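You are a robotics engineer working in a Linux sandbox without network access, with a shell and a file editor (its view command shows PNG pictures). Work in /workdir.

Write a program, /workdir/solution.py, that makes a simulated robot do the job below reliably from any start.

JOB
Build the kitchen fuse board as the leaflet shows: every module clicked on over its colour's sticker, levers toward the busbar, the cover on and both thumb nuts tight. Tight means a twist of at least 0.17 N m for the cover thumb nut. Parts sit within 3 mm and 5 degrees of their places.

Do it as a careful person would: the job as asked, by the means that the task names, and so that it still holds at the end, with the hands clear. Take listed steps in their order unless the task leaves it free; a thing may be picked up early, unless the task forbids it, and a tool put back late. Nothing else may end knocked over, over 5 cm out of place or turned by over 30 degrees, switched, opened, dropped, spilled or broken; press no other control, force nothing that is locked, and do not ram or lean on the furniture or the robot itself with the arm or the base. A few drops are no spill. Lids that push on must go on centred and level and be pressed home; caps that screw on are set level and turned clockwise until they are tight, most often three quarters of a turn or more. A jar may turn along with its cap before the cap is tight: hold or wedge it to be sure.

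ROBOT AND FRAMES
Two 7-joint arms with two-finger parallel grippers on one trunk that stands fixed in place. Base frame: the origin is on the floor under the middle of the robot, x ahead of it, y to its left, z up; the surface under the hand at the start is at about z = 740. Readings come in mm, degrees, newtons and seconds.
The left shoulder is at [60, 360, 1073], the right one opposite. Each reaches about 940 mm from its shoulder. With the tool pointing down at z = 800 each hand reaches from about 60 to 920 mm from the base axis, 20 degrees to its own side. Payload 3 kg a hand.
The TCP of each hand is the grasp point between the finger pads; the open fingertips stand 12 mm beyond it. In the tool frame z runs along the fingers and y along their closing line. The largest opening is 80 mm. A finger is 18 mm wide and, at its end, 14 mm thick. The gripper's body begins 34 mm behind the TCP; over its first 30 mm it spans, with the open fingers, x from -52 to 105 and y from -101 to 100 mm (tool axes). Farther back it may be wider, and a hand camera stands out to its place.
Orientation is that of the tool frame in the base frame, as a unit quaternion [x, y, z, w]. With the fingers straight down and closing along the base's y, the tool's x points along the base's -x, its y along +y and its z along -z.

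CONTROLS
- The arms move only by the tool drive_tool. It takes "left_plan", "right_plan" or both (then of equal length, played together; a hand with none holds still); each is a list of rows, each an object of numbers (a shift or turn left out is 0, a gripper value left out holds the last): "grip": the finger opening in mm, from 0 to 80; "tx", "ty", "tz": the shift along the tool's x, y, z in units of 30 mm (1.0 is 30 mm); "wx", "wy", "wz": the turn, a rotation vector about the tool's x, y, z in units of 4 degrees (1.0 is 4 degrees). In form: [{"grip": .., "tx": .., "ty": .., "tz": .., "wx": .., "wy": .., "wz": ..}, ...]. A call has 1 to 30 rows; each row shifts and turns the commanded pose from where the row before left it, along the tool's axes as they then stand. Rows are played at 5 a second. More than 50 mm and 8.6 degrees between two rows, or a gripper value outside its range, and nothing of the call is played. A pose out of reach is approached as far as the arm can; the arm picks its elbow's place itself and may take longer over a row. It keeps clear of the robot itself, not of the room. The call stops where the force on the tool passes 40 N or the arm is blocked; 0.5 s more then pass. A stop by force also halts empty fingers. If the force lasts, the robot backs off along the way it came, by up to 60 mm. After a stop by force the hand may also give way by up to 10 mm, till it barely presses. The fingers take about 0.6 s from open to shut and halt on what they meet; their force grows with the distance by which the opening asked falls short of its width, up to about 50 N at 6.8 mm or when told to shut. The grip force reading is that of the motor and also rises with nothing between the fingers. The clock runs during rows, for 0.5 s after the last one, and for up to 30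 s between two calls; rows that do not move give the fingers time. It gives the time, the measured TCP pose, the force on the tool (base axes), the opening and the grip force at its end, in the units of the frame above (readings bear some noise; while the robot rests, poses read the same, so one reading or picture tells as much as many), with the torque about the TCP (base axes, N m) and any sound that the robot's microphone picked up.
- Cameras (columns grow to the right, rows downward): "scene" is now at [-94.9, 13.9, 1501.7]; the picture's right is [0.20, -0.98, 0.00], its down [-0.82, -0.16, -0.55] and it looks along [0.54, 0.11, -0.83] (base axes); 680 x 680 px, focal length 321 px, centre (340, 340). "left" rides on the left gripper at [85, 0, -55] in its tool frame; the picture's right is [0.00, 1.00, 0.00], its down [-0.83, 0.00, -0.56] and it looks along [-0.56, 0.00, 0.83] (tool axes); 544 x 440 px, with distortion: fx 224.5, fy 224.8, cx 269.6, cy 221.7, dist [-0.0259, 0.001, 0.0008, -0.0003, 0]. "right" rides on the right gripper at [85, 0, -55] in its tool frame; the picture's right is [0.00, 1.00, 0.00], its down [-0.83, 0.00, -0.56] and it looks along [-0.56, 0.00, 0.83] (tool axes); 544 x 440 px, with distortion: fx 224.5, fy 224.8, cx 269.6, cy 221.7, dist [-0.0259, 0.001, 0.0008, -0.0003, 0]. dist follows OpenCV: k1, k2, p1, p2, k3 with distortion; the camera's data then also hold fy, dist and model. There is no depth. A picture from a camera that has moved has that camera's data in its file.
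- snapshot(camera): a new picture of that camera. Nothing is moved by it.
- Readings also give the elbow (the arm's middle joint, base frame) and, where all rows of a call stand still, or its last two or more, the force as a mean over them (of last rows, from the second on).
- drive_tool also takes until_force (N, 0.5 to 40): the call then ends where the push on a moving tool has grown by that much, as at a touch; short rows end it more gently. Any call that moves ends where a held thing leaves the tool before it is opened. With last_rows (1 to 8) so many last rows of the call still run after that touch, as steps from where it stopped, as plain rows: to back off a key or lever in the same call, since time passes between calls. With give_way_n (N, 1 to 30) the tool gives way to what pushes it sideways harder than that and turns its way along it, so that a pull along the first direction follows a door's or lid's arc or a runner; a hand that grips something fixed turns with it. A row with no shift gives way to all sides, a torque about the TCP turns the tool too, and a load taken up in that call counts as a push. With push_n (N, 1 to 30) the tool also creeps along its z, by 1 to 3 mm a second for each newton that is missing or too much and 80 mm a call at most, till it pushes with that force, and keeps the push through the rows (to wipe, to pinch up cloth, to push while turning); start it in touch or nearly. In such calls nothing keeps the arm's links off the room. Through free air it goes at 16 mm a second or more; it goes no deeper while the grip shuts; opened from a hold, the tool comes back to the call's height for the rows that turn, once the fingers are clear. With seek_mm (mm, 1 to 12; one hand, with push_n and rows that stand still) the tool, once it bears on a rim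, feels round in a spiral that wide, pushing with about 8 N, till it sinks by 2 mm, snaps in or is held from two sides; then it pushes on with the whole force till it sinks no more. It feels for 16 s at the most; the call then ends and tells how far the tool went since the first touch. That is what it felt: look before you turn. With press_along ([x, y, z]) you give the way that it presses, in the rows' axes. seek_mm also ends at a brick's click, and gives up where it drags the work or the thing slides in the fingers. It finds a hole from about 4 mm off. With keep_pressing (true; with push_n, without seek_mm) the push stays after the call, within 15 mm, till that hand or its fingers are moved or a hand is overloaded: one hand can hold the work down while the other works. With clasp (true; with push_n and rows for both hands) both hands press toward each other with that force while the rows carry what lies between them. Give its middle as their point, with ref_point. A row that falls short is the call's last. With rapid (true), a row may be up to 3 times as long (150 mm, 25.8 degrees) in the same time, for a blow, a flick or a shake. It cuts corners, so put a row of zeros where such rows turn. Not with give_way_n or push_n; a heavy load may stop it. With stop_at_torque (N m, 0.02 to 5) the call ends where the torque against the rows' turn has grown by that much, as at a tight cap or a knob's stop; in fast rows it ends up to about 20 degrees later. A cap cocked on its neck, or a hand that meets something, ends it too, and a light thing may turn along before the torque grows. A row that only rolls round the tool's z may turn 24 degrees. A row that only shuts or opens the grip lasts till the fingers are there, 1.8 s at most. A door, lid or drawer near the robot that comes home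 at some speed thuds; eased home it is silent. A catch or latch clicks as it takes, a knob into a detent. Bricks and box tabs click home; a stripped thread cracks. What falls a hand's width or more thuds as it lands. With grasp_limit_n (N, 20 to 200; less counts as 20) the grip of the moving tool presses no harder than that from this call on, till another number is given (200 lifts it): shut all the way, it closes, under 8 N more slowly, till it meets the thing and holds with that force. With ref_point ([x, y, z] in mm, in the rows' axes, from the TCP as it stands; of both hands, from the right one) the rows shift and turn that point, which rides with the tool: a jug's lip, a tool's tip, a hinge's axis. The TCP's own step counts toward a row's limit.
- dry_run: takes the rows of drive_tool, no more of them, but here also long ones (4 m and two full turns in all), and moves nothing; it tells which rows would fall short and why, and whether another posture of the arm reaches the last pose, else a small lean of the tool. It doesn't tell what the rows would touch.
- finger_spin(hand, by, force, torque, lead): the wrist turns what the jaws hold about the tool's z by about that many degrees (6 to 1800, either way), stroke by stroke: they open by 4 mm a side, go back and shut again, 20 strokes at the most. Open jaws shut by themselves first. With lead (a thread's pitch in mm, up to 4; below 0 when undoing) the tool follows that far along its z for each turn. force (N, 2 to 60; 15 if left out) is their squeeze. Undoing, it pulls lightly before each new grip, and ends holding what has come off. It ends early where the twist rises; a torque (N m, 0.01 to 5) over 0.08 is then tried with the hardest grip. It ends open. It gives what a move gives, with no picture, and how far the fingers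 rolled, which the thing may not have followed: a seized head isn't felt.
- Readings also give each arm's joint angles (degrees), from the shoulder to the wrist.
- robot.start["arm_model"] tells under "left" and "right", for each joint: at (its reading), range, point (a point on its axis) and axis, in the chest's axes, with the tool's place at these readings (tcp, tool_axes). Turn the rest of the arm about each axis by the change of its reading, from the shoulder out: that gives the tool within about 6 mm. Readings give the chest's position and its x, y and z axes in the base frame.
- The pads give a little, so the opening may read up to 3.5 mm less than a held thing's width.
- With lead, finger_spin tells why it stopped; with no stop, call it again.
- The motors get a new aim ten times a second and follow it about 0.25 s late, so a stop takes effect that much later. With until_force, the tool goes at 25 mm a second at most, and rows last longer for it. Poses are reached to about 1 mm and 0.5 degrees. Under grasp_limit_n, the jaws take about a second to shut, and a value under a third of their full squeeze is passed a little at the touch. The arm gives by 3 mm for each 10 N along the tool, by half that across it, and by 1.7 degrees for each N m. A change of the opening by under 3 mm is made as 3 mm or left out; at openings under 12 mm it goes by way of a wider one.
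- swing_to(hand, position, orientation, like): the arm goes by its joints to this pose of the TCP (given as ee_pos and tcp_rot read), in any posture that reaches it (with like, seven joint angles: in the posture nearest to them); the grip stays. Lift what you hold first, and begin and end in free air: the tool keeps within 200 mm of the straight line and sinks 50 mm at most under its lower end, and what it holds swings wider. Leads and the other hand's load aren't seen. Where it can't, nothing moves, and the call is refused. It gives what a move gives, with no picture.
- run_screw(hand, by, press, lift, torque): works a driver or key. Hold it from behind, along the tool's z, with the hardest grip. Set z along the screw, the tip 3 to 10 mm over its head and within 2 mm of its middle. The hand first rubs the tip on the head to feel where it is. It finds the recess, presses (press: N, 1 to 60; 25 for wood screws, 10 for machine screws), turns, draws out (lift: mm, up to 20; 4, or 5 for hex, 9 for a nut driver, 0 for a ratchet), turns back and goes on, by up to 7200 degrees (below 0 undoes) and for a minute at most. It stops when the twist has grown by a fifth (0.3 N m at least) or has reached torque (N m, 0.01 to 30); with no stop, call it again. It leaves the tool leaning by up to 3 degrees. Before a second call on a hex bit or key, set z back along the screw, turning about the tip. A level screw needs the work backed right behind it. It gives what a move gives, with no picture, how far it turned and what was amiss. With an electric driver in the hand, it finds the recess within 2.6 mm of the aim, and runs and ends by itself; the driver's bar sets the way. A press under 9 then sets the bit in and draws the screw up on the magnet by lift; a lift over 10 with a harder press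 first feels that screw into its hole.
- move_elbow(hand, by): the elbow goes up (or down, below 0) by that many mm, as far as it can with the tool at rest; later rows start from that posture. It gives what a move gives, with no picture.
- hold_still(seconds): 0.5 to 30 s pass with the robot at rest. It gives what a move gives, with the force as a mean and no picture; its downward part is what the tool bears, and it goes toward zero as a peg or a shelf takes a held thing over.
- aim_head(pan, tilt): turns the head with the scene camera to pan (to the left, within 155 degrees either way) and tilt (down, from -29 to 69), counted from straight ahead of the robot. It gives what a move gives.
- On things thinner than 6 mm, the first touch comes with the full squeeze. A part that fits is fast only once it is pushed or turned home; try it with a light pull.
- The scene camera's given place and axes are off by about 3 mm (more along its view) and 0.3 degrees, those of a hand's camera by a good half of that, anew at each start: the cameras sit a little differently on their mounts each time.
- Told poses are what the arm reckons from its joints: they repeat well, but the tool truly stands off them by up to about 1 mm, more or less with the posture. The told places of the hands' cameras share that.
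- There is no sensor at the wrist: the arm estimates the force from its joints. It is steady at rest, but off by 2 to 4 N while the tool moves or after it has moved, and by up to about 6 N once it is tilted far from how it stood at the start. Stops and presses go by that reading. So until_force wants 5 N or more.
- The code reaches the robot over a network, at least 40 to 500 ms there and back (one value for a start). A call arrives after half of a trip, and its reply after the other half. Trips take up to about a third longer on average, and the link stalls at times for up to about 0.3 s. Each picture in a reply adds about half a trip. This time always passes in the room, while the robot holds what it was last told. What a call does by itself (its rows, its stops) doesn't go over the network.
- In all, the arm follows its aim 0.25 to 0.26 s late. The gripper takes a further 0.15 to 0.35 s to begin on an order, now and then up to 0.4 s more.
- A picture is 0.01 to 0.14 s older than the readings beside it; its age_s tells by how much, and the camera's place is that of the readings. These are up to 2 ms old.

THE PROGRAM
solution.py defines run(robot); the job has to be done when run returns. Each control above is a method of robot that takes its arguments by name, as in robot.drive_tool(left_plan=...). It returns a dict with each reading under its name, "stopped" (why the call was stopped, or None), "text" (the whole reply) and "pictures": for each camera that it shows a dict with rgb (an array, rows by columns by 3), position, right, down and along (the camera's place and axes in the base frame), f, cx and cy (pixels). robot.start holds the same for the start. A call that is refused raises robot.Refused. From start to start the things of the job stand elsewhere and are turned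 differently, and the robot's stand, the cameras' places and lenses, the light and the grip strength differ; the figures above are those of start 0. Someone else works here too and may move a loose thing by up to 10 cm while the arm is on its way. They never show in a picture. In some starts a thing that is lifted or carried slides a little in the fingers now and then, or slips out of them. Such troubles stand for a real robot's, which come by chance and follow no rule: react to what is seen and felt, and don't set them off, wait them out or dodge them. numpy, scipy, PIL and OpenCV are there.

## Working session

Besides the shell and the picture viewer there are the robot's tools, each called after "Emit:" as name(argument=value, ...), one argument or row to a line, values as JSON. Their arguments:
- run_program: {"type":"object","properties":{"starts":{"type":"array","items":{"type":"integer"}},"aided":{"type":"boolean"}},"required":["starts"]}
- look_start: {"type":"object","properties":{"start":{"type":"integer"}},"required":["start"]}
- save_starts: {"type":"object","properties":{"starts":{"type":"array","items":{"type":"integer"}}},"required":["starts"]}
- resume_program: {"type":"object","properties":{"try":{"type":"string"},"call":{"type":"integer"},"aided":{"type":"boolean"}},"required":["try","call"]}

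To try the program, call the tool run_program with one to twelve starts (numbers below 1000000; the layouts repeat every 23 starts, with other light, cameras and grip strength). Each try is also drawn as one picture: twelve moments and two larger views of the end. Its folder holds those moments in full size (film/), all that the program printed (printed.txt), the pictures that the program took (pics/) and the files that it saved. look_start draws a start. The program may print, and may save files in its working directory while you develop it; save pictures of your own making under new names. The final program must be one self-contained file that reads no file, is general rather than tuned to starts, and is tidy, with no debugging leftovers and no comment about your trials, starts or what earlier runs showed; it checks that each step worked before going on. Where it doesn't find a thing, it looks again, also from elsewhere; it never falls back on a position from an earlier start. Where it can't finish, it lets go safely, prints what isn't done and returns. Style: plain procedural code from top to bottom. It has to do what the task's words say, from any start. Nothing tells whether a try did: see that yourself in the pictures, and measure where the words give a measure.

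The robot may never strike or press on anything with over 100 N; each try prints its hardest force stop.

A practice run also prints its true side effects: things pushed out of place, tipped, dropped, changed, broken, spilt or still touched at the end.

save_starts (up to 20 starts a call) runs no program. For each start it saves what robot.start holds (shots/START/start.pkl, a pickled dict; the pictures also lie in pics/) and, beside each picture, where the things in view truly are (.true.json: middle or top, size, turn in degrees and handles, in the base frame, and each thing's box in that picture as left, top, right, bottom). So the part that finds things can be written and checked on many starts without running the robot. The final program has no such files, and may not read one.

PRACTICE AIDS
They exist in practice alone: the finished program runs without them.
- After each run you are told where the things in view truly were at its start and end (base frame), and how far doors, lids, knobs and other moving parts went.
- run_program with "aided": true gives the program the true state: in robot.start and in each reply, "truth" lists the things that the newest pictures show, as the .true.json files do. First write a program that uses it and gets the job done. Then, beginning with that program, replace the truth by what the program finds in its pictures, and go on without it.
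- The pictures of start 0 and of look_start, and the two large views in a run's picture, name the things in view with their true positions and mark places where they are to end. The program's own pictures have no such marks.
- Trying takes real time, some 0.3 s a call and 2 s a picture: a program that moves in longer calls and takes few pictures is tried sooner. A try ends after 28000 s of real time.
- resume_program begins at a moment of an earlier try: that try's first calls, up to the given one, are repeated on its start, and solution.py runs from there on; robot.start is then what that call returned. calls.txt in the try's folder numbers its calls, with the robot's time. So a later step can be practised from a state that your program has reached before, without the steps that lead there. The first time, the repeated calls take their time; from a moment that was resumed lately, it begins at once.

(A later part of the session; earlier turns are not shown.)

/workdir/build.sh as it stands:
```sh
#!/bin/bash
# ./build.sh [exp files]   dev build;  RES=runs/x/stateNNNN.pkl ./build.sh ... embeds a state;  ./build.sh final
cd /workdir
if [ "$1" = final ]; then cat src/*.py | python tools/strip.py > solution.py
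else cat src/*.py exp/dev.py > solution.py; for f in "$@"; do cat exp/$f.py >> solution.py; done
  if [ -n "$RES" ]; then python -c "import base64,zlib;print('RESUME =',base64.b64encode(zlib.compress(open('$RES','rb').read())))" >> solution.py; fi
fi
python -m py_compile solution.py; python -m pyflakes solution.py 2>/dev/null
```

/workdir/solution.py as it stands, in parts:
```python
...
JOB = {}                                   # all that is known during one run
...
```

```bash
cd /workdir; cut -c1-700 view/fb2.txt; grep -v "travel\|  fit" runs/041_start82/log.txt | cut -c1-230 | head -90
```

```text
{} 70 of 80 21s each; 28_0661 orang s0.15 m0.26 d0 e50; 34_0942 end s s0.37 m0.33 d6 e31; 35_1258 none; 3726_811 yello s0.50 m0.56 d88 e88; 3836_103 gromm s0.21 m0.20 d137 e138; 3836_2603 cover s0.50 m0.54 d152 e167; 3836_2675 cover s0.50 m0.56 d151 e167; 3838_1306 blue  s0.15 m0.00 d393 e395; 3845_1416 nut s0.15 m0.07 d407 e406; 3846_291 gromm s0.15 m0.11 d513 e513 [(0.18, 0.0), (0.18, 0.0), (0.19, 0.0), (0.19, 0.0)]
[1152 1829s] fallen end stop [(array([456.,  99., 767.]), 0.25), (array([454., 100., 769.]), 0.23), (array([473.,  24., 763.]), 0.2), (array([473.,  23., 767.]), 0.19)] best 0.20
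[1152 1829s] survey: cover [ 578 -104] up 0.45; case [570  82] up 0.37; end stop [776 192] (0, 90, 0) 0.38; nut [376  46] up 0.29; nut [623 262] up 0.21
[1152 1829s] checkpoint end stop cpu 43
[1152 1829s] ===  end stop  [776.2 191.9 744.2] left site 0 [-10.   0.  22.] y-23 p0 > y0 p0 slack 14 worth 22 to [341.5 -87.5]
[1166 1884s] gripped 47.0 of 48.0 off [0.2 0.1 0. ]
[1173 1895s] set down at -0.0 over table 2.2 47.6
[1175 1897s] ===  end stop  [322.3 -87.5 744.5] left site 0 [-12.5   0.   34. ] y-180 p50 > y-150 p-40 slack 14 worth 18 to [430.  307.5]
[1188 1924s] gripped 47.0 of 48.0 off [ 0.1  0.  -0.1]
[1195 1937s] set down at 0.2 over table 19.3 11.1
[1197 1940s] ===  end stop  [429.9 307.2 759. ] right site 0 [ 6.   0.  33.5] y-150 p7 > y-180 p7 slack 14 worth 15 SEAT
[1212 1972s] gripped 47.6 of 48.0 off [-0.3  0.5 -0.1]
[1221 1987s] blocked 17.97327190776764
[1226 1992s] blocked 19.269748760651396
[1231 1999s] blocked 18.945469562939707
[1233 2001s] put back 47.6
[1241 2012s] set down at 0.2 over table 18.5 62.4
[1244 2016s] checkpoint end stop cpu 73
[1300 2095s] fallen end stop [(array([433., 308., 764.]), 0.4), (array([433., 309., 761.]), 0.37), (array([433., 308., 760.]), 0.38), (array([433., 308., 761.]), 0.37)] best 0.35
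[1300 2095s] survey: cover [ 579 -105] up 0.52; case [570  82] up 0.29; end stop [433 308] up 0.20; nut [376  45] up 0.23; nut [622 261] up 0.22
[1300 2095s] ===  end stop  [432.9 307.9 759.4] right site 0 [ 6.  -0.  33.5] y30 p-7 > y0 p-7 slack 14 worth 15 SEAT
[1314 2151s] gripped 47.0 of 48.0 off [ 0.1 -0.1 -0. ]
[1322 2163s] blocked 18.12261853772145
[1328 2171s] blocked 17.220416871711564
[1334 2178s] blocked 16.94880160452874
[1336 2180s] put back 47.0
[1344 2191s] set down at -0.9 over table 20.6 64.8
[1347 2194s] checkpoint end stop cpu 120
[1403 2273s] fallen end stop [(array([432., 309., 764.]), 0.4), (array([432., 309., 761.]), 0.39), (array([433., 309., 761.]), 0.38)] best 0.35
[1403 2273s] survey: cover [ 579 -105] up 0.52; case [570  83] up 0.31; end stop [432 308] up 0.27; nut [622 262] up 0.23; nut [376  45] up 0.23
[1403 2273s] ===  end stop  [432.3 308.4 759.3] left site 0 [-6.   0.  33.5] y30 p7 > y-180 p7 slack 14 worth 14 SEAT
[1418 2330s] gripped 47.0 of 48.0 off [ 0.3  0.1 -0.1]
[1426 2346s] blocked 18.536002178775675
[1431 2352s] blocked 18.23130486791672
[1436 2358s] blocked 18.816478904484484
[1438 2360s] put back 46.7
[1445 2372s] set down at -0.3 over table 33.3 78.3
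[1448 2375s] checkpoint end stop cpu 166
[1502 2448s] fallen end stop [(array([432., 308., 763.]), 0.41), (array([433., 308., 760.]), 0.39), (array([432., 309., 760.]), 0.39), (array([433., 308., 760.]), 0.39)] best 0.36
[1502 2448s] survey: cover [ 579 -105] up 0.52; case [570  83] up 0.32; end stop [433 308] up 0.23; nut [622 262] up 0.23; nut [376  45] up 0.22
[1502 2448s] ===  end stop  [432.5 308.3 759.3] left site 0 [-6.   0.  33.5] y-150 p-7 > y0 p-7 slack 14 worth 14 SEAT
[1516 2500s] gripped 47.0 of 48.0 off [ 0.   0.2 -0.5]
[1525 2518s] blocked 17.559991887138608
[1533 2527s] blocked 17.791020966583005
[1539 2534s] blocked 18.054503547591708
[1541 2536s] put back 47.0
[1549 2550s] set down at -0.4 over table 20.4 65.0
[1552 2554s] checkpoint end stop cpu 224
[1606 2629s] fallen end stop [(array([433., 308., 764.]), 0.4), (array([433., 308., 760.]), 0.39), (array([433., 308., 760.]), 0.38), (array([433., 308., 760.]), 0.39)] best 0.35
[1606 2629s] survey: cover [ 578 -105] up 0.50; case [570  83] up 0.30; end stop [433 308] up 0.22; nut [622 262] up 0.23; nut [376  45] up 0.23
[1606 2629s] ===  end stop  [433.2 308.2 759.2] right site 0 [-6.   0.  33.5] y29 p-7 > y0 p-7 slack 14 worth 12 SEAT
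[1621 2686s] gripped 47.0 of 48.0 off [ 0.1 -0.1 -0.3]
[1630 2700s] blocked 17.399072096421378
[1636 2708s] blocked 16.134145459854494
[1642 2715s] blocked 16.931860851780698
[1644 2717s] put back 47.0
[1652 2728s] set down at -1.6 over table 20.3 63.6
[1655 2732s] checkpoint end stop cpu 288
[1711 2809s] fallen end stop [(array([433., 308., 764.]), 0.41), (array([433., 308., 761.]), 0.4), (array([433., 308., 760.]), 0.4)] best 0.36
[1711 2809s] survey: cover [ 578 -105] up 0.46; case [570  83] up 0.33; end stop [433 308] up 0.24; nut [376  45] up 0.24; nut [622 262] up 0.22
[1711 2809s] ===  end stop  [433.3 307.9 759. ] right site 0 [-6.   0.  33.5] y-150 p7 > y-180 p7 slack 14 worth 12 SEAT
[1725 2863s] gripped 47.6 of 48.0 off [ 0.2 -0.4 -0.1]
[1734 2877s] blocked 17.66567111724237
[1739 2883s] blocked 18.376598532942353
[1745 2890s] blocked 17.57037234375889
[1747 2892s] put back 47.6
[1755 2904s] set down at -0.0 over table 18.6 62.5
[1758 2908s] checkpoint end stop cpu 339
[1814 2986s] fallen end stop [(array([434., 309., 764.]), 0.4), (array([434., 309., 760.]), 0.37), (array([434., 309., 762.]), 0.37)] best 0.35
[1814 2986s] survey: cover [ 579 -105] up 0.52; case [569  83] up 0.32; end stop [434 309] up 0.22; nut [376  45] up 0.23; nut [622 262] up 0.22
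[1814 2986s] ===  end stop  [433.7 308.8 758.9] left site 0 [10.   0.  36.5] y30 p27 > y-180 p27 slack 14 worth 12 SEAT
[1828 3042s] gripped 47.0 of 48.0 off [-0.2 -0.6 -0. ]
[1837 3057s] blocked 15.022687061371812
[1844 3065s] blocked 14.840484590645246
[1850 3072s] blocked 14.976871063785325
[1852 3075s] put back 47.0
[1860 3088s] set down at -0.7 over table 20.9 51.7
[1863 3091s] checkpoint end stop cpu 398
[1917 3164s] fallen end stop [(array([434., 308., 764.]), 0.41), (array([434., 308., 760.]), 0.38), (array([434., 308., 760.]), 0.38)] best 0.36
[1917 3164s] survey: cover [ 579 -105] up 0.49; case [570  82] up 0.31; end stop [434 308] up 0.27; nut [376  45] up 0.22; nut [622 262] up 0.22
[1917 3164s] ===  end stop  [433.8 307.7 759.3] left site 0 [-8.   0.  33.5] y-150 p15 > y180 p15 slack 14 worth 11 SEAT
[1931 3216s] gripped 47.0 of 48.0 off [-0.2  0.1 -0.1]
[1939 3230s] blocked 18.568538322829227
[1944 3236s] blocked 18.082994372257303
[1949 3241s] blocked 17.909114139007215
[1951 3244s] put back 47.0
[1958 3253s] set down at -0.2 over table 18.1 59.8
[1961 3257s] checkpoint end stop cpu 448
[2015 3331s] fallen end stop [(array([434., 308., 764.]), 0.4), (array([434., 307., 761.]), 0.37), (array([434., 307., 761.]), 0.37)] best 0.35
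[2015 3331s] survey: cover [ 579 -105] up 0.50; case [569  83] up 0.32; end stop [434 308] up 0.20; nut [622 262] up 0.23; nut [376  45] up 0.23
[2015 3331s] ===  end stop  [434.  307.5 758.9] right site 0 [-10.    0.   36.5] y-149 p27 > y180 p27 slack 14 worth 11 SEAT
```

```bash
cd /workdir; grep -v "travel" runs/040_start82/log.txt | awk -F'[[ ]' '$2>=1020 && $2<=1230' | cut -c1-220 | head -70; ls runs/041_start82 | grep -v "^i\|^v\|^state\|^survey"; cat runs/041_start82/printed.txt | head -20 | cut -c1-300
```

```text
[1022 1623s]   fit case case shift [-0.1  0.3 -1. ] turn [-0.1  0.1  0. ] sharp 0.50 n 873 
[1028 1630s] ## lowered 0.0 off [-0.1 -0.5  0.7] turn [-0.  -0.  -0.1] F [1.5 0.5 0.8] op 44.1
[1029 1632s]    ! drive_tool  ['heard: snap']
[1029 1632s]      push [-2.9 -0.9  0.5] z 0.0
[1030 1633s]      push [-4.6  0.2  6.3] z 0.0
[1031 1634s]      push [-6.   1.8 12.4] z -0.1
[1032 1635s]      push [-4.8  1.3 15. ] z -0.7
[1033 1636s]      push [-3.5  2.7 20. ] z -0.9
[1034 1637s]      push [-4.1  1.3 24.3] z -1.0
[1035 1638s]      push [-3.6  0.9 30.4] z -1.0
[1036 1639s]      push [-2.5  2.2 34.6] z -1.1
[1037 1640s]    ! drive_tool  ['stopped in row 1 (left hand): the force on the tool passed its limit at 41 N (the readings are from after the stop)']
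[1037 1640s] ## pressed off [ 1.7 -0.2 -0.4] turn [ 0.4  0.9 -0. ] F [2.5 0.7 0.4] op 44.1
[1040 1643s]   fit case case shift [ 0.1  0.1 -0.3] turn [-0.2 -0.  -0. ] sharp 0.58 n 1151 
[1040 1643s]   fit after white module shift [-0.9 -0.   0.1] turn [-0.2  0.   0.1] sharp 0.76 n 85 
[1040 1643s]    seated [0.9 0.2 0.1] [ 0.2 -0.   0.1]
[1040 1643s] checkpoint end stop cpu 322
[1040 1643s] ===  end stop  [823.2 202.5 759.2] left site 0 [-8.   0.  33.5] y7 p-15 > y180 p-15 slack 14 worth 15 SEAT
[1044 1671s]   fit seen end stop shift [ 1.9  1.3 -0.4] turn [0.  0.  0.2] sharp 0.49 n 151 [0.48, 0.48, 0.48, 0.48]
[1046 1673s]   fit seen end stop shift [ 0.4 -0.4 -0.8] turn [0.  0.  0.1] sharp 0.51 n 155 [0.5, 0.5, 0.5, 0.5]
[1052 1682s] gripped 47.0 of 48.0 off [ 0.2 -0.2 -0.1]
[1056 1690s]   fit load end stop shift [-1.   0.1  0.4] turn [-0.  -0.1 -0. ] sharp 0.74 n 118 [0.74, 0.74, 0.74, 0.68]
[1056 1690s]   fit case case shift [1.  0.4 1.6] turn [-0.1  0.1 -0. ] sharp 0.52 n 852 
[1064 1702s]   fit load end stop shift [ 3.4  0.4 -2.2] turn [-0.1 -3.2  0.1] sharp 0.43 n 86 [0.36, 0.31, 0.34, 0.43]
[1064 1702s]   fit case case shift [-2.2  0.5 -0.3] turn [-0.2  0.1 -0. ] sharp 0.54 n 341 
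[1066 1704s]    ! drive_tool  ['heard: pop, pop, pop']
[1067 1706s]    ! drive_tool {'until_force': 6} ['heard: snap, snap, snap']
[1068 1707s] ## lowered 0.0 off [-0.3  0.6  1.5] turn [-0.1 -0.3 -0. ] F [-2.1 -0.1  1.2] op 47.0
[1069 1708s]      push [ 4.1 -1.   0.7] z 0.0
[1070 1709s]      push [2.6 0.6 4. ] z -0.2
[1071 1710s]      push [ 0.6  0.4 10.2] z -0.4
[1072 1711s]    ! drive_tool  ['heard: snap']
[1072 1711s]      push [ 1.3  2.5 13.6] z -1.5
[1075 1714s] ## pressed off [-2.8  0.3  0.2] turn [ 0.1 -0.3  0.1] F [-8.1  4.2 -2.7] op 47.0
[1078 1717s]   fit case case shift [ 0.4 -0.1 -0.5] turn [-0.3  0.1  0.1] sharp 0.32 n 1160 
[1078 1717s]   fit after end stop shift [-0.4 -0.2 -0.8] turn [-0.1 -0.1  0.1] sharp 0.45 n 102 
[1078 1717s]    seated [ 0.4  0.3 -0.8] [0.1 0.1 0.1]
[1078 1717s] checkpoint end stop cpu 344
[1078 1717s] ===  end stop  [884.3 111.9 759.1] left site 0 [-10.    0.   36.5] y-174 p27 > y-180 p27 slack 14 worth 10 SEAT
[1083 1733s]   fit seen end stop shift [ 0.8  1.1 -0.1] turn [-0.  0. -1.] sharp 0.46 n 114 [0.46, 0.46, 0.46, 0.46]
[1085 1735s]   fit seen end stop shift [-0.  -0.1 -0.5] turn [-0.  0.  0.] sharp 0.56 n 135 [0.39, 0.39, 0.39, 0.39]
[1093 1746s] gripped 47.0 of 48.0 off [-0.5  0.2  0.1]
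[1095 1751s]    ! swing_to  ['stopped (left hand): the held thing left the tool']
[1096 1752s] put back 0.0
[1098 1755s] checkpoint end stop cpu 354
[1152 1832s] fallen end stop [(array([536., 111., 816.]), 0.19), (array([616., 141., 784.]), 0.17), (array([616., 133., 793.]), 0.15), (array([632., 141., 784.]), 0.15)] best 0.19
[1152 1832s] survey: cover [ 578 -104] up 0.43; case [569  82] up 0.38; end stop [536 111] ASKEW [0.63, -0.01, -0.77] 0.17; nut [376  46] up 0.29; nut [623 262] up 0.21
[1152 1832s] ===  end stop  [535.7 111.3 815.8] left site 0 [10.  0. 22.] y90 p51 > y60 p0 slack 14 worth 21 to [470.5 278.5]
[1158 1876s]   fit seen end stop shift [-7.5 -1.7 -0.2] turn [-0.6 -0.5 -0.7] sharp 0.37 n 173 [0.25, 0.34, 0.34, 0.34]
[1160 1879s]   fit seen end stop shift [-0.4 -0.4 -0.7] turn [-1.7  0.1 -0.9] sharp 0.30 n 173 [0.27, 0.27, 0.2, 0.27]
[1169 1890s] gripped 0.0 of 48.0 off [-0.2 -0.1 -0.2]
[1171 1893s] checkpoint end stop cpu 413
[1225 1968s] fallen end stop [(array([574., 122., 811.]), 0.17), (array([531., 118., 813.]), 0.16), (array([555., 115., 821.]), 0.16), (array([632., 145., 782.]), 0.16)] best 0.17
[1225 1968s] survey: cover [ 579 -104] up 0.45; case [569  82] up 0.35; end stop [532 118] ASKEW [0.48, -0.03, -0.88] 0.14; nut [622 261] up 0.25; nut [376  46] up 0.18
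[1225 1968s] ===  end stop  [531.7 117.8 813.4] left site 0 [12.5  0.  22. ] y-89 p-45 > y-150 p16 slack 14 worth 21 to [463.5 285.5]
calls.txt
film
film.png
fits.pkl
log.txt
pics
printed.txt
solution.py
trace.txt
1244 end sto fail; 1347 end sto fail; 1448 end sto fail; 1552 end sto fail; 1655 end sto fail; 1758 end sto fail; 1863 end sto fail; 1961 end sto fail; 2066 end sto fail; 2141 end sto fail; Not done: end stop, cover, nut, nut
```

View /workdir/runs/041_start82/film.png

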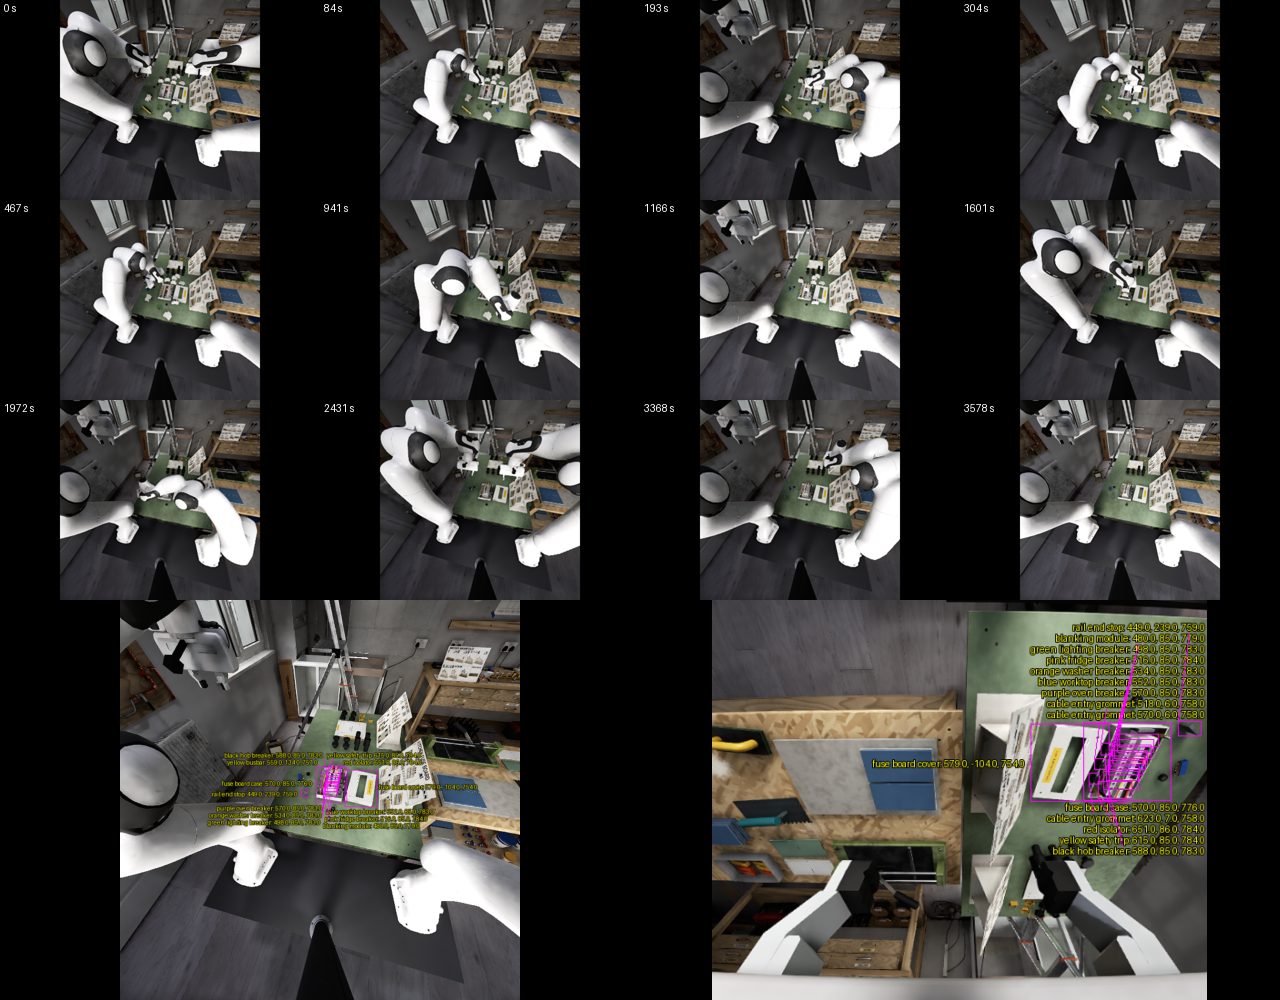

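```bash
cd /workdir; sed -n 150,311p src/60_plan.py
```

```text
def best_of(group, rate):
    """The grasp of a group with the highest worth once rate (0 to 6, or None) is added."""
    best = None
    for hold in group:
        if best and hold['worth'] + 6 <= best['worth']:
            break
        rated = rate(hold)
        if rated and (not best or rated['worth'] > best['worth']):
            best = rated
    return best


def around(points, centre, extra):
    """Those of the points that a hand at the centre may meet."""
    return points[np.hypot(*(points[:, :2] - centre[:2]).T) < 175 + extra]


def takeable(thing, hold, points):
    tool = thing['pose'] @ hold['grasp']
    short = STRETCH - min(stretch(hand, tool) for hand in SIDE)
    room, gap = opening_for(tool, hold['width'], points) if short > 0 else (0, 0)
    return dict(hold, gap=gap, worth=hold['worth'] + 0.6 * min(room, 5) + 0.3 * min(short - 20, 0)) if room >= 1.5 else None


def failures(hand, tool):
    """How often in this step a move has failed that began with about that pose of that hand."""
    return sum(other == hand and np.linalg.norm(tool[:3, 3] - pose[:3, 3]) < 20 and np.trace(tool[:3, :3].T @ pose[:3, :3]) > 2.9
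               for other, pose in JOB['failed'])


def with_hands(thing, holds, points):
    """The holds once for each hand that reaches both the thing and the hold's goal, if it has one."""
    options, tools = [], np.array([thing['pose'] @ hold['grasp'] for hold in holds])
    for hand in SIDE if holds else ():
        spare, failed = reach(hand, tools, points), [failures(hand, tool) for tool in tools]
        if 'goal' in holds[0]:
            spare = np.minimum(spare, reach(hand, np.array([hold['goal'] @ hold['grasp'] for hold in holds]), points))
        options += [dict(hold, hand=hand, worth=hold['worth'] + 0.15 * min(s, 25) + 0.5 * (hand == JOB['hand']) - 3 * count)
                    for hold, s, count in zip(holds, spare, failed) if s > 0 and count < 2]
    return sorted(options, key=lambda option: -option['worth'])


def direct_plan(thing, task):
    """One grasp that takes the thing and puts it into the case."""
    if turn_of(thing) not in UPRIGHT or not rests_flat(thing):
        return None
    holds, rooms, points = [], task['rooms'], task['points']
    for seat in task['seats']:
        there, here = (around(points, centre, MODELS[thing['kind']]['radius']) for centre in ((JOB['case']['pose'] @ seat)[:3, 3], centre_of(thing)))

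        def rate(hold):
            key = id(seat), id(hold)
            if key not in rooms:
                rooms[key] = seat_room(thing['kind'], seat, hold, there)
            hold = rooms[key] and takeable(thing, hold, here)
            return hold and dict(hold, seat=seat, goal=JOB['case']['pose'] @ seat, worth=hold['worth'] + 1.2 * min(rooms[key], 2.5))
        holds += [best_of(group, rate) for group in own_grasps(thing['kind'], UPRIGHT[0]) if group[0]['site'] == 0]
    options = with_hands(thing, [hold for hold in holds if hold], points)
    return options[0] if options else None


def set_downs(thing, turns, points):
    """Ways to take the thing and stand it on an open place, turned one of those ways; the best first."""
    kind, goals = thing['kind'], []
    spots, groups = free_spots(points, MODELS[kind]['radius'] * (0.7 if kind == 'cover' else 1)), ways_to_take(thing)
    for turn in turns:
        rest = raised(resting(kind, turn), JOB['table'])

        def rate(hold):
            tool = rest @ hold['grasp']
            spare = min(over_table(tool, finger_boxes(0)) + 2, over_table(tool, body_boxes()))
            if abs(tool[2, 1]) < (0.5 if 'play' in hold else 0.1) and spare > 3.5 and -46 < yaw_pitch(tool)[1] < 61:
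                hold = takeable(thing, hold, points)
                return hold and dict(hold, worth=hold['worth'] + 0.3 * min(spare, 10))
            return None
        holds = [best_of(group, rate) for group in groups]
        for hold in with_hands(thing, [hold for hold in holds if hold], points)[:5]:
            places = [(flat(x, y, 0, yaw) @ rest, room) for x, y, room in spots for yaw in range(0, 360, 30)]
            if places:
                spare = inverse(hold['hand'], np.array([place for place, _ in places]) @ hold['grasp'])[1]
                goals += [dict(hold, goal=place, worth=hold['worth'] + 0.15 * min(s, 30) + 0.04 * room
                               - 0.012 * np.linalg.norm(place[:2, 3] - (480, SIDE[hold['hand']] * 200)))
                          for (place, room), s in zip(places, spare) if s > 5]
    offered = []
    for option in sorted(goals, key=lambda goal: -goal['worth'])[:600]:
        tool, place = option['goal'] @ option['grasp'], option['goal']
        if (not any(np.linalg.norm(place[:3, 3] - other[:3, 3]) < 90 and np.trace(place[:3, :3].T @ other[:3, :3]) > 2.5 for other in offered)
                and hand_clearance(tool, option['gap'], points) >= 7 and clearance(place, MODELS[kind]['boxes'], points) >= 12
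                and reach(option['hand'], tool[None], points)[0] > 0):
            offered.append(place)
            yield option


def plan(thing, task, moves):
    """The first of so many moves that bring the thing into the case, or None."""
    if moves == 1:
        return direct_plan(thing, task)
    turns = UPRIGHT if moves == 2 else [turn for turn in SIDES + ENDS if turn == turn_of(thing) or turn_of(thing) not in SIDES]
    for _, option in zip(range(12 if moves == 2 else 6), set_downs(thing, turns, task['points'])):
        if plan({'kind': thing['kind'], 'pose': option['goal']}, task, moves - 1):
            return option
    return None


def shortest_plan(things, seats, without=()):
    """One of the things and the first move of its shortest way into the case, or None."""
    tasks = [{'seats': seats, 'points': obstacles(others_than(thing, *without)), 'rooms': {}} for thing in things]
    for moves in (1, 2, 3):
        options = [(thing, plan(thing, task, moves)) for thing, task in zip(things, tasks)]
        options = [entry for entry in options if entry[1]]
        if options:
            return max(options, key=lambda entry: entry[1]['worth'])
    return None


def clearing_plan(thing, seats):
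    """A part that keeps the hand from the thing or its seat, and the move that stands it aside, or None."""
    places = np.array([centre_of(thing)[:2], (JOB['case']['pose'] @ seats[0])[:2, 3]])

    def distance(other):
        return np.linalg.norm(top_points(other)[:, None, :2] - places, axis=2).min()
    near = sorted((other for other in others_than(thing, JOB['case']) if distance(other) < 120), key=lambda other: distance(other) - top_of(other))
    count = next((count for count in range(1, len(near) + 1) if shortest_plan([thing], seats, near[:count])), 0)
    for other in near[:count][::-1]:
        for option in set_downs(other, dict.fromkeys(UPRIGHT + [turn_of(other)]), obstacles(others_than(other))):
            if distance(dict(other, pose=option['goal'])) > 130:
                return other, option
    return None


def fetching_plan(thing, seats):
    """The thing and any move that brings it out into the open, if need be as it leans; or None."""
    turns = turns_near(thing)[:1] if rests_flat(thing) else turns_near(thing)[:3] + [tuple(rotation_vector(thing['pose']))]
    return next(((thing, option) for option in set_downs(thing, turns, obstacles(others_than(thing)))), None)


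def next_move(kind, seats):
    """A thing and a move that helps to get one of that kind into its seat, or None. At need any pinch will do, and the arm passes closer by."""
    things = [thing for thing in JOB['things'] if thing['kind'] == kind]
    things = [thing for thing in things if in_case(thing)] or things
    for need in range(3):
        JOB['leeway'] = 12 * (need == 2)
        if need == 1:
            JOB['pinches'] = {thing['number']: pinches(thing) for thing in things}
        detours = (detour(thing, seats) for detour in (clearing_plan, fetching_plan) for thing in things)
        choice = shortest_plan(things, seats) or next(filter(None, detours), None)
        if choice:
            break
    JOB['leeway'], JOB['pinches'] = 0, {}
    return choice


def steps():
    """The leaflet's order: each kind with the poses, in the case, that it may take there."""
    order = [('grommet', x, 78.5, 7, 90) for x in (-52, 0, 52)]
    order += [('busbar', *BUSBAR, 3, 0), ('neutral bar', *SOCKETS['neutral bar'], 3, 90), ('earth bar', *SOCKETS['earth bar'], 3, 90)]
    order += [(colour + ' module', x, 0, 6, 0) for colour, x, _ in RAIL]
    order += [('end stop', x, 0, 6, 0) for x in (-104, 104)] + [('cover', 0, 0, 30, 0)] + [('nut', x, y, 58, 0) for x, y in STUDS]
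    return [(kind, [flat(x, y, z, yaw + turn) for turn in (range(0, 360, 45) if kind == 'nut' else (0, 180) if kind in TWO_WAY else (0,))])
            for kind, x, y, z, yaw in order]
```

```bash
cd /workdir; cp -r src src_bak8; ./build.sh final; wc solution.py; grep -n "#dev\|note(\|log_\|checkpoint\|rep(\|print(\|open(\|resumed" solution.py | cut -c1-170; cat tools/strip.py; awk 'length>160' solution.py | wc -l; cat src/40_arm.py
```

```text
  2151  14416 113516 solution.py
750:            cv2.fillConvexPoly(free, footprint(other, volume['low'], CELL), 0)
1141:def footprint(thing, low, step):
1182:        cv2.fillConvexPoly(known, footprint(thing, low, step), int(top_of(thing)) + 20)
2149:        print('Not done:', ', '.join(kind for kind, _ in JOB['to do']))
2151:        print('The fuse board is built and both nuts are tight.')
import sys
out, dedent = [], 0
for l in sys.stdin.read().split('\n'):
    if l.endswith('#dev'):
        if 'resumed(robot)' in l: dedent = 2
        continue
    if dedent: l = l[4:]; dedent -= 1
    out.append(l)
text = '\n'.join(out).replace('\n\n# -----', '\n\n\n# -----').replace('\n\n\n\n', '\n\n\n')
sys.stdout.write(text.rstrip('\n') + '\n')
0

# ---------------------------------------------------------------- arm kinematics

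def forward(hand, joints):
    """Tool poses, joint axes and joint places for an array of joint readings."""
    model = JOB['arms'][hand]
    pose = np.tile(JOB['chest'], (len(joints), 1, 1))
    axes, places = [], []
    for k in range(7):
        axis, point = np.array(model['axis'][k]), np.array(model['point'][k])
        axes.append(pose[:, :3, :3] @ axis)
        places.append(pose[:, :3, :3] @ point + pose[:, :3, 3])
        step = np.tile(np.eye(4), (len(joints), 1, 1))
        turn = np.outer(joints[:, k] - model['at'][k], axis / np.linalg.norm(axis))
        step[:, :3, :3] = Rotation.from_rotvec(turn, degrees=True).as_matrix()
        step[:, :3, 3] = point - step[:, :3, :3] @ point
        pose = pose @ step
    tool = np.eye(4)
    tool[:3, :3], tool[:3, 3] = np.array(model['tool_axes']).T, model['tcp']
    return pose @ tool, np.stack(axes, 1), np.stack(places, 1)


def bearing(hand, tool):
    offset = tool[..., :2, 3] - [SHOULDER[0], SIDE[hand] * SHOULDER[1]]
    return np.degrees(np.arctan2(offset[..., 1], offset[..., 0]))


def stretch(hand, tool):
    """How far from its shoulder the wrist has to be for the tool to have that pose."""
    offset = np.multiply(SHOULDER, (1, SIDE[hand], 1)) - tool[..., :3, 3] + 207 * tool[..., :3, 2]
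    along = (offset * tool[..., :3, 2]).sum(-1)
    return np.hypot(along, np.sqrt((offset ** 2).sum(-1) - along ** 2) - 88)


def inverse(hand, tools):
    """Elbow-up joint angles for an array of tool poses, and how easy each is (degrees to spare, below 0: out of reach)."""
    low, high = np.array(JOB['arms'][hand]['range']).T
    low, high = np.maximum(low, EASY_LOW), np.minimum(high, EASY_HIGH)
    azimuth, yaw = bearing(hand, tools), yaw_pitch(tools)[0]
    joints = np.tile([0.0, 25, 0, 105, 0, 50, 0], (len(tools), 1))
    joints[:, 0] = -SIDE[hand] * azimuth
    middle = (low[6] + high[6]) / 2
    joints[:, 6] = middle + wrap(SIDE[hand] * (yaw - azimuth) - middle)
    for _ in range(25):
        pose, axes, places = forward(hand, joints)
        miss = np.c_[(tools[:, :3, 3] - pose[:, :3, 3]) / 300,
                     np.radians(rotation_vector(tools[:, :3, :3] @ np.swapaxes(pose[:, :3, :3], 1, 2)))]
        jacobian = np.concatenate([np.cross(axes, pose[:, None, :3, 3] - places) / 300, axes], 2)
        jacobian[:, 2] = 0
        normal = np.swapaxes(jacobian, 1, 2) @ jacobian + 0.002 * np.eye(6)
        step = np.degrees(jacobian @ np.linalg.solve(normal, miss[..., None]))[..., 0]
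        joints = np.clip(joints + step * np.minimum(1, 20 / (abs(step).max(1, keepdims=True) + 1e-9)), low, high)
    spare = np.minimum(joints - low, high - joints).min(1)
    return joints, np.where(np.linalg.norm(miss, axis=1) < 0.005, spare, -1.0)


# ---------------------------------------------------------------- moving

def call(control, **arguments):
    try:
        JOB['reply'] = getattr(JOB['robot'], control)(**arguments)
    except JOB['robot'].Refused as refusal:
        JOB['reply'] = dict(JOB['reply'], stopped='refused', text=str(refusal))
    JOB['sounds'] += ''.join(line for line in JOB['reply']['text'].splitlines() if line.startswith('heard'))
    log_call(control, arguments)  #dev


def heard(sound):
    return JOB['sounds'].count(sound)


def tool_now(hand):
    pose = frame(JOB['reply'][hand + '_ee_pos'])
    pose[:3, :3] = Rotation.from_quat(JOB['reply'][hand + '_tcp_rot']).as_matrix()
    return pose


def joints_now(hand):
    return np.array(JOB['reply'][hand + '_joint angles'])


def opening(hand):
    return JOB['reply'][hand + '_opening']


def force_now(hand):
    return np.array(JOB['reply'][hand + '_contact_force'])


def rows_through(poses):
    rows = []
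    for here, there in zip(poses, poses[1:]):
        step = np.linalg.inv(here) @ there
        values = np.r_[step[:3, 3] / 30, rotation_vector(step) / 4]
        rows.append(dict(zip(('tx', 'ty', 'tz', 'wx', 'wy', 'wz'), map(float, values))))
    return rows


def line(start, end, step=45.0, roll=None):
    """Poses along a straight line; roll is the turn about the vertical, where it is not the shortest."""
    if roll is None:
        roll = wrap(yaw_pitch(end)[0] - yaw_pitch(start)[0])
    rest = rotation_vector(np.linalg.inv(flat(0, 0, 0, roll) @ start) @ end)
    shift = end[:3, 3] - start[:3, 3]
    count = int(max(1, np.ceil(np.linalg.norm(shift) / step), np.ceil(np.hypot(roll, np.linalg.norm(rest)) / 8.0)))
    poses = []
    for share in np.linspace(0, 1, count + 1):
        pose = flat(0, 0, 0, roll * share) @ start @ frame(turn=rest * share)
        pose[:3, 3] = start[:3, 3] + shift * share
        poses.append(pose)
    return poses


def drive(hand, poses, grip=None, **options):
    """Plays a path; True if it ran to its end."""
    rows = rows_through(poses)
    if grip is not None:
        rows[0]['grip'] = float(grip)
    for first in range(0, len(rows), 30):
        call('drive_tool', **{hand + '_plan': rows[first:first + 30]}, **options)
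        if JOB['reply']['stopped'] or 'out of reach' in JOB['reply']['text']:
            return False
    return True


def move(hand, goal, step=45.0, **options):
    return drive(hand, line(tool_now(hand), goal, step), **options)


def set_grip(hand, width, **options):
    call('drive_tool', **{hand + '_plan': [{'grip': float(width)}]}, **options)


def settle(hand, goal, within=0.7):
    """Aims at the goal again until the tool stands there."""
    for _ in range(4):
        if not move(hand, goal):
            return False
        if np.linalg.norm(tool_now(hand)[:3, 3] - goal[:3, 3]) < within:
            break
    return True


def lower(hand, goal, least, touch=6):
    """Lets the tool down to the least height over the goal, or until it bears; gives the height it got to."""
    rest, aim = force_now(hand)[2], tool_now(hand)[2, 3] - goal[2, 3]
    while aim > least and force_now(hand)[2] < rest + touch:
        step = max(4, 0.6 * (aim - least))
        aim = max(least, aim - step)
        if not move(hand, raised(goal, aim), step=min(5, step / 2), until_force=touch):
            break
    return tool_now(hand)[2, 3] - goal[2, 3]


def press(hand, most):
    """Pushes straight down, giving way sideways, until something snaps in or the force is reached; eases off and gives the lowest z."""
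    start, shift, snaps = tool_now(hand)[:3, 3], np.zeros(3), heard('snap')
    inward = -flat(0, 0, 0, bearing(hand, tool_now(hand)))[:2, 0]
    for _ in range(20):
        push, end = force_now(hand), tool_now(hand)[:3, 3]
        note('     push', push, 'z %.1f' % (end[2] - start[2]))  #dev
        if push[2] > most or heard('snap') > snaps:
            break
        depth = np.clip((most - push[2]) / 2.5, 0.8, 2.5)
        step = np.append(0.2 * depth * inward * (push[2] > 3) + np.clip(0.08 * push[:2], -1, 1), -depth)
        if not move(hand, frame(step) @ tool_now(hand)):
            return end[2]
        shift += step
    for share in (0.4, 0.3, 0.3):
        if force_now(hand)[2] > 4:
            move(hand, frame(share * (end - start - shift)) @ tool_now(hand))
    return end[2]


def swing(hand, goal, joints, straight):
    """Swings to the goal. Where the arm finds no way, it is led there in a straight line or along its joints' way."""
    quaternion = Rotation.from_matrix(goal[:3, :3]).as_quat()
    call('swing_to', hand=hand, position=goal[:3, 3].tolist(), orientation=quaternion.tolist(), like=joints.tolist())
    if JOB['reply']['stopped'] != 'refused':
        return not JOB['reply']['stopped']
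    count = int(abs(joints - joints_now(hand)) @ [0.4, 0.4, 0.4, 0.3, 0.15, 0.15, 0.15]) + 2
    by_joints = forward(hand, np.linspace(joints_now(hand), joints, count))[0]
    note('swing refused', joints_now(hand), joints, count, straight)  #dev
    return drive(hand, line_to(hand, goal) if straight else by_joints) and move(hand, goal)


def line_to(hand, goal):
    """Poses along a straight line to the goal, turning the way that keeps the wrist within its range."""
    start, joints = tool_now(hand), inverse(hand, goal[None])[0][0]
    expected = SIDE[hand] * (joints[6] - joints_now(hand)[6]) + bearing(hand, goal) - bearing(hand, start)
    return line(start, goal, roll=expected + wrap(yaw_pitch(goal)[0] - yaw_pitch(start)[0] - expected))


def move_both(goals):
    rows = {hand: rows_through(line_to(hand, goal)) for hand, goal in goals.items()}
    count = max(map(len, rows.values())) + 1
    rows = {hand: part + [{}] * (count - len(part)) for hand, part in rows.items()}
    for first in range(0, count, 30):
        call('drive_tool', **{hand + '_plan': part[first:first + 30] for hand, part in rows.items()})
```

```bash
cd /workdir; cat > tools/names.py <<'E'
import ast,builtins,symtable,re
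s=open('/workdir/solution.py').read()
top=symtable.symtable(s,'s','exec'); G={x.get_name() for x in top.get_symbols() if x.is_assigned() or x.is_imported() or x.is_namespace()}
used=set()
def walk(t):
    for x in t.get_symbols():
        if x.is_referenced() and (x.is_global() or t is top):
            used.add(x.get_name())
            if x.get_name() not in G and not hasattr(builtins,x.get_name()): print('undefined',x.get_name(),'in',t.get_name())
        if t is not top and t.get_type()=='function' and x.is_local() and not x.is_referenced() and x.get_name() not in('_','.0') and not any(c.lookup(x.get_name()).is_free() for c in all_children(t) if x.get_name() in c.get_identifiers()): print('unused local',x.get_name(),'in',t.get_name())
    for c in t.get_children(): walk(c)
def all_children(t):
    for c in t.get_children():
        yield c
        yield from all_children(c)
walk(top); print('unused',G-used)
keys=re.findall(r"JOB(?:\[|\.get\(|\.setdefault\()'([^']+)'",s); print({k:keys.count(k) for k in dict.fromkeys(keys)})
E
python tools/names.py
```

```text
unused local spacing in edge_samples
unused local spacing in face_samples
unused local gap in finger_boxes
unused local steps in finger_boxes
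unused local others in fit
unused local smooth in gradients
unused local ground in balance
unused local strength in memberships
unused local stack in colour_volume
unused local levels in template
unused local columns in template
unused local point in nearby
unused local distance in nearby
unused local points in best_views
unused local views in candidates
unused local others in candidates
unused local rims in candidates
unused local least in candidates
unused local views in search
unused local across in clues
unused local down in clues
unused local first in move_both
unused local things in others_than
unused local elbow in arm_clearance
unused local own in own_grasps
unused local number in own_grasps
unused local width in own_grasps
unused local spin in own_grasps
unused local size in genexpr
unused local own in pinches
unused local widths in pinches
unused local usable in pinches
unused local own in ways_to_take
unused local points in reach
unused local thing in with_hands
unused local rate in direct_plan
unused local rate in set_downs
unused local seats in shortest_plan
unused local without in shortest_plan
unused local moves in shortest_plan
unused local seats in fetching_plan
unused local kind in next_move
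unused local z in steps
unused local yaw in steps
unused local yaw in survey_poses
unused local pitch in survey_poses
unused local points in close_pictures
unused local roomy in close_pictures
unused local tilt in seen_again
unused local place in cover_on_case
unused {'run'}
{'mounts': 6, 'table': 16, 'tints': 3, 'case': 18, 'things': 11, 'over table': 7, 'fixtures': 3, 'surveys': 6, 'missed': 2, 'arms': 2, 'chest': 1, 'reply': 15, 'robot': 3, 'sounds': 3, 'strangers': 3, 'leeway': 3, 'pinches': 3, 'failed': 3, 'hand': 24, 'load': 24, 'to do': 7, 'left last': 2, 'case as seen': 9}
```

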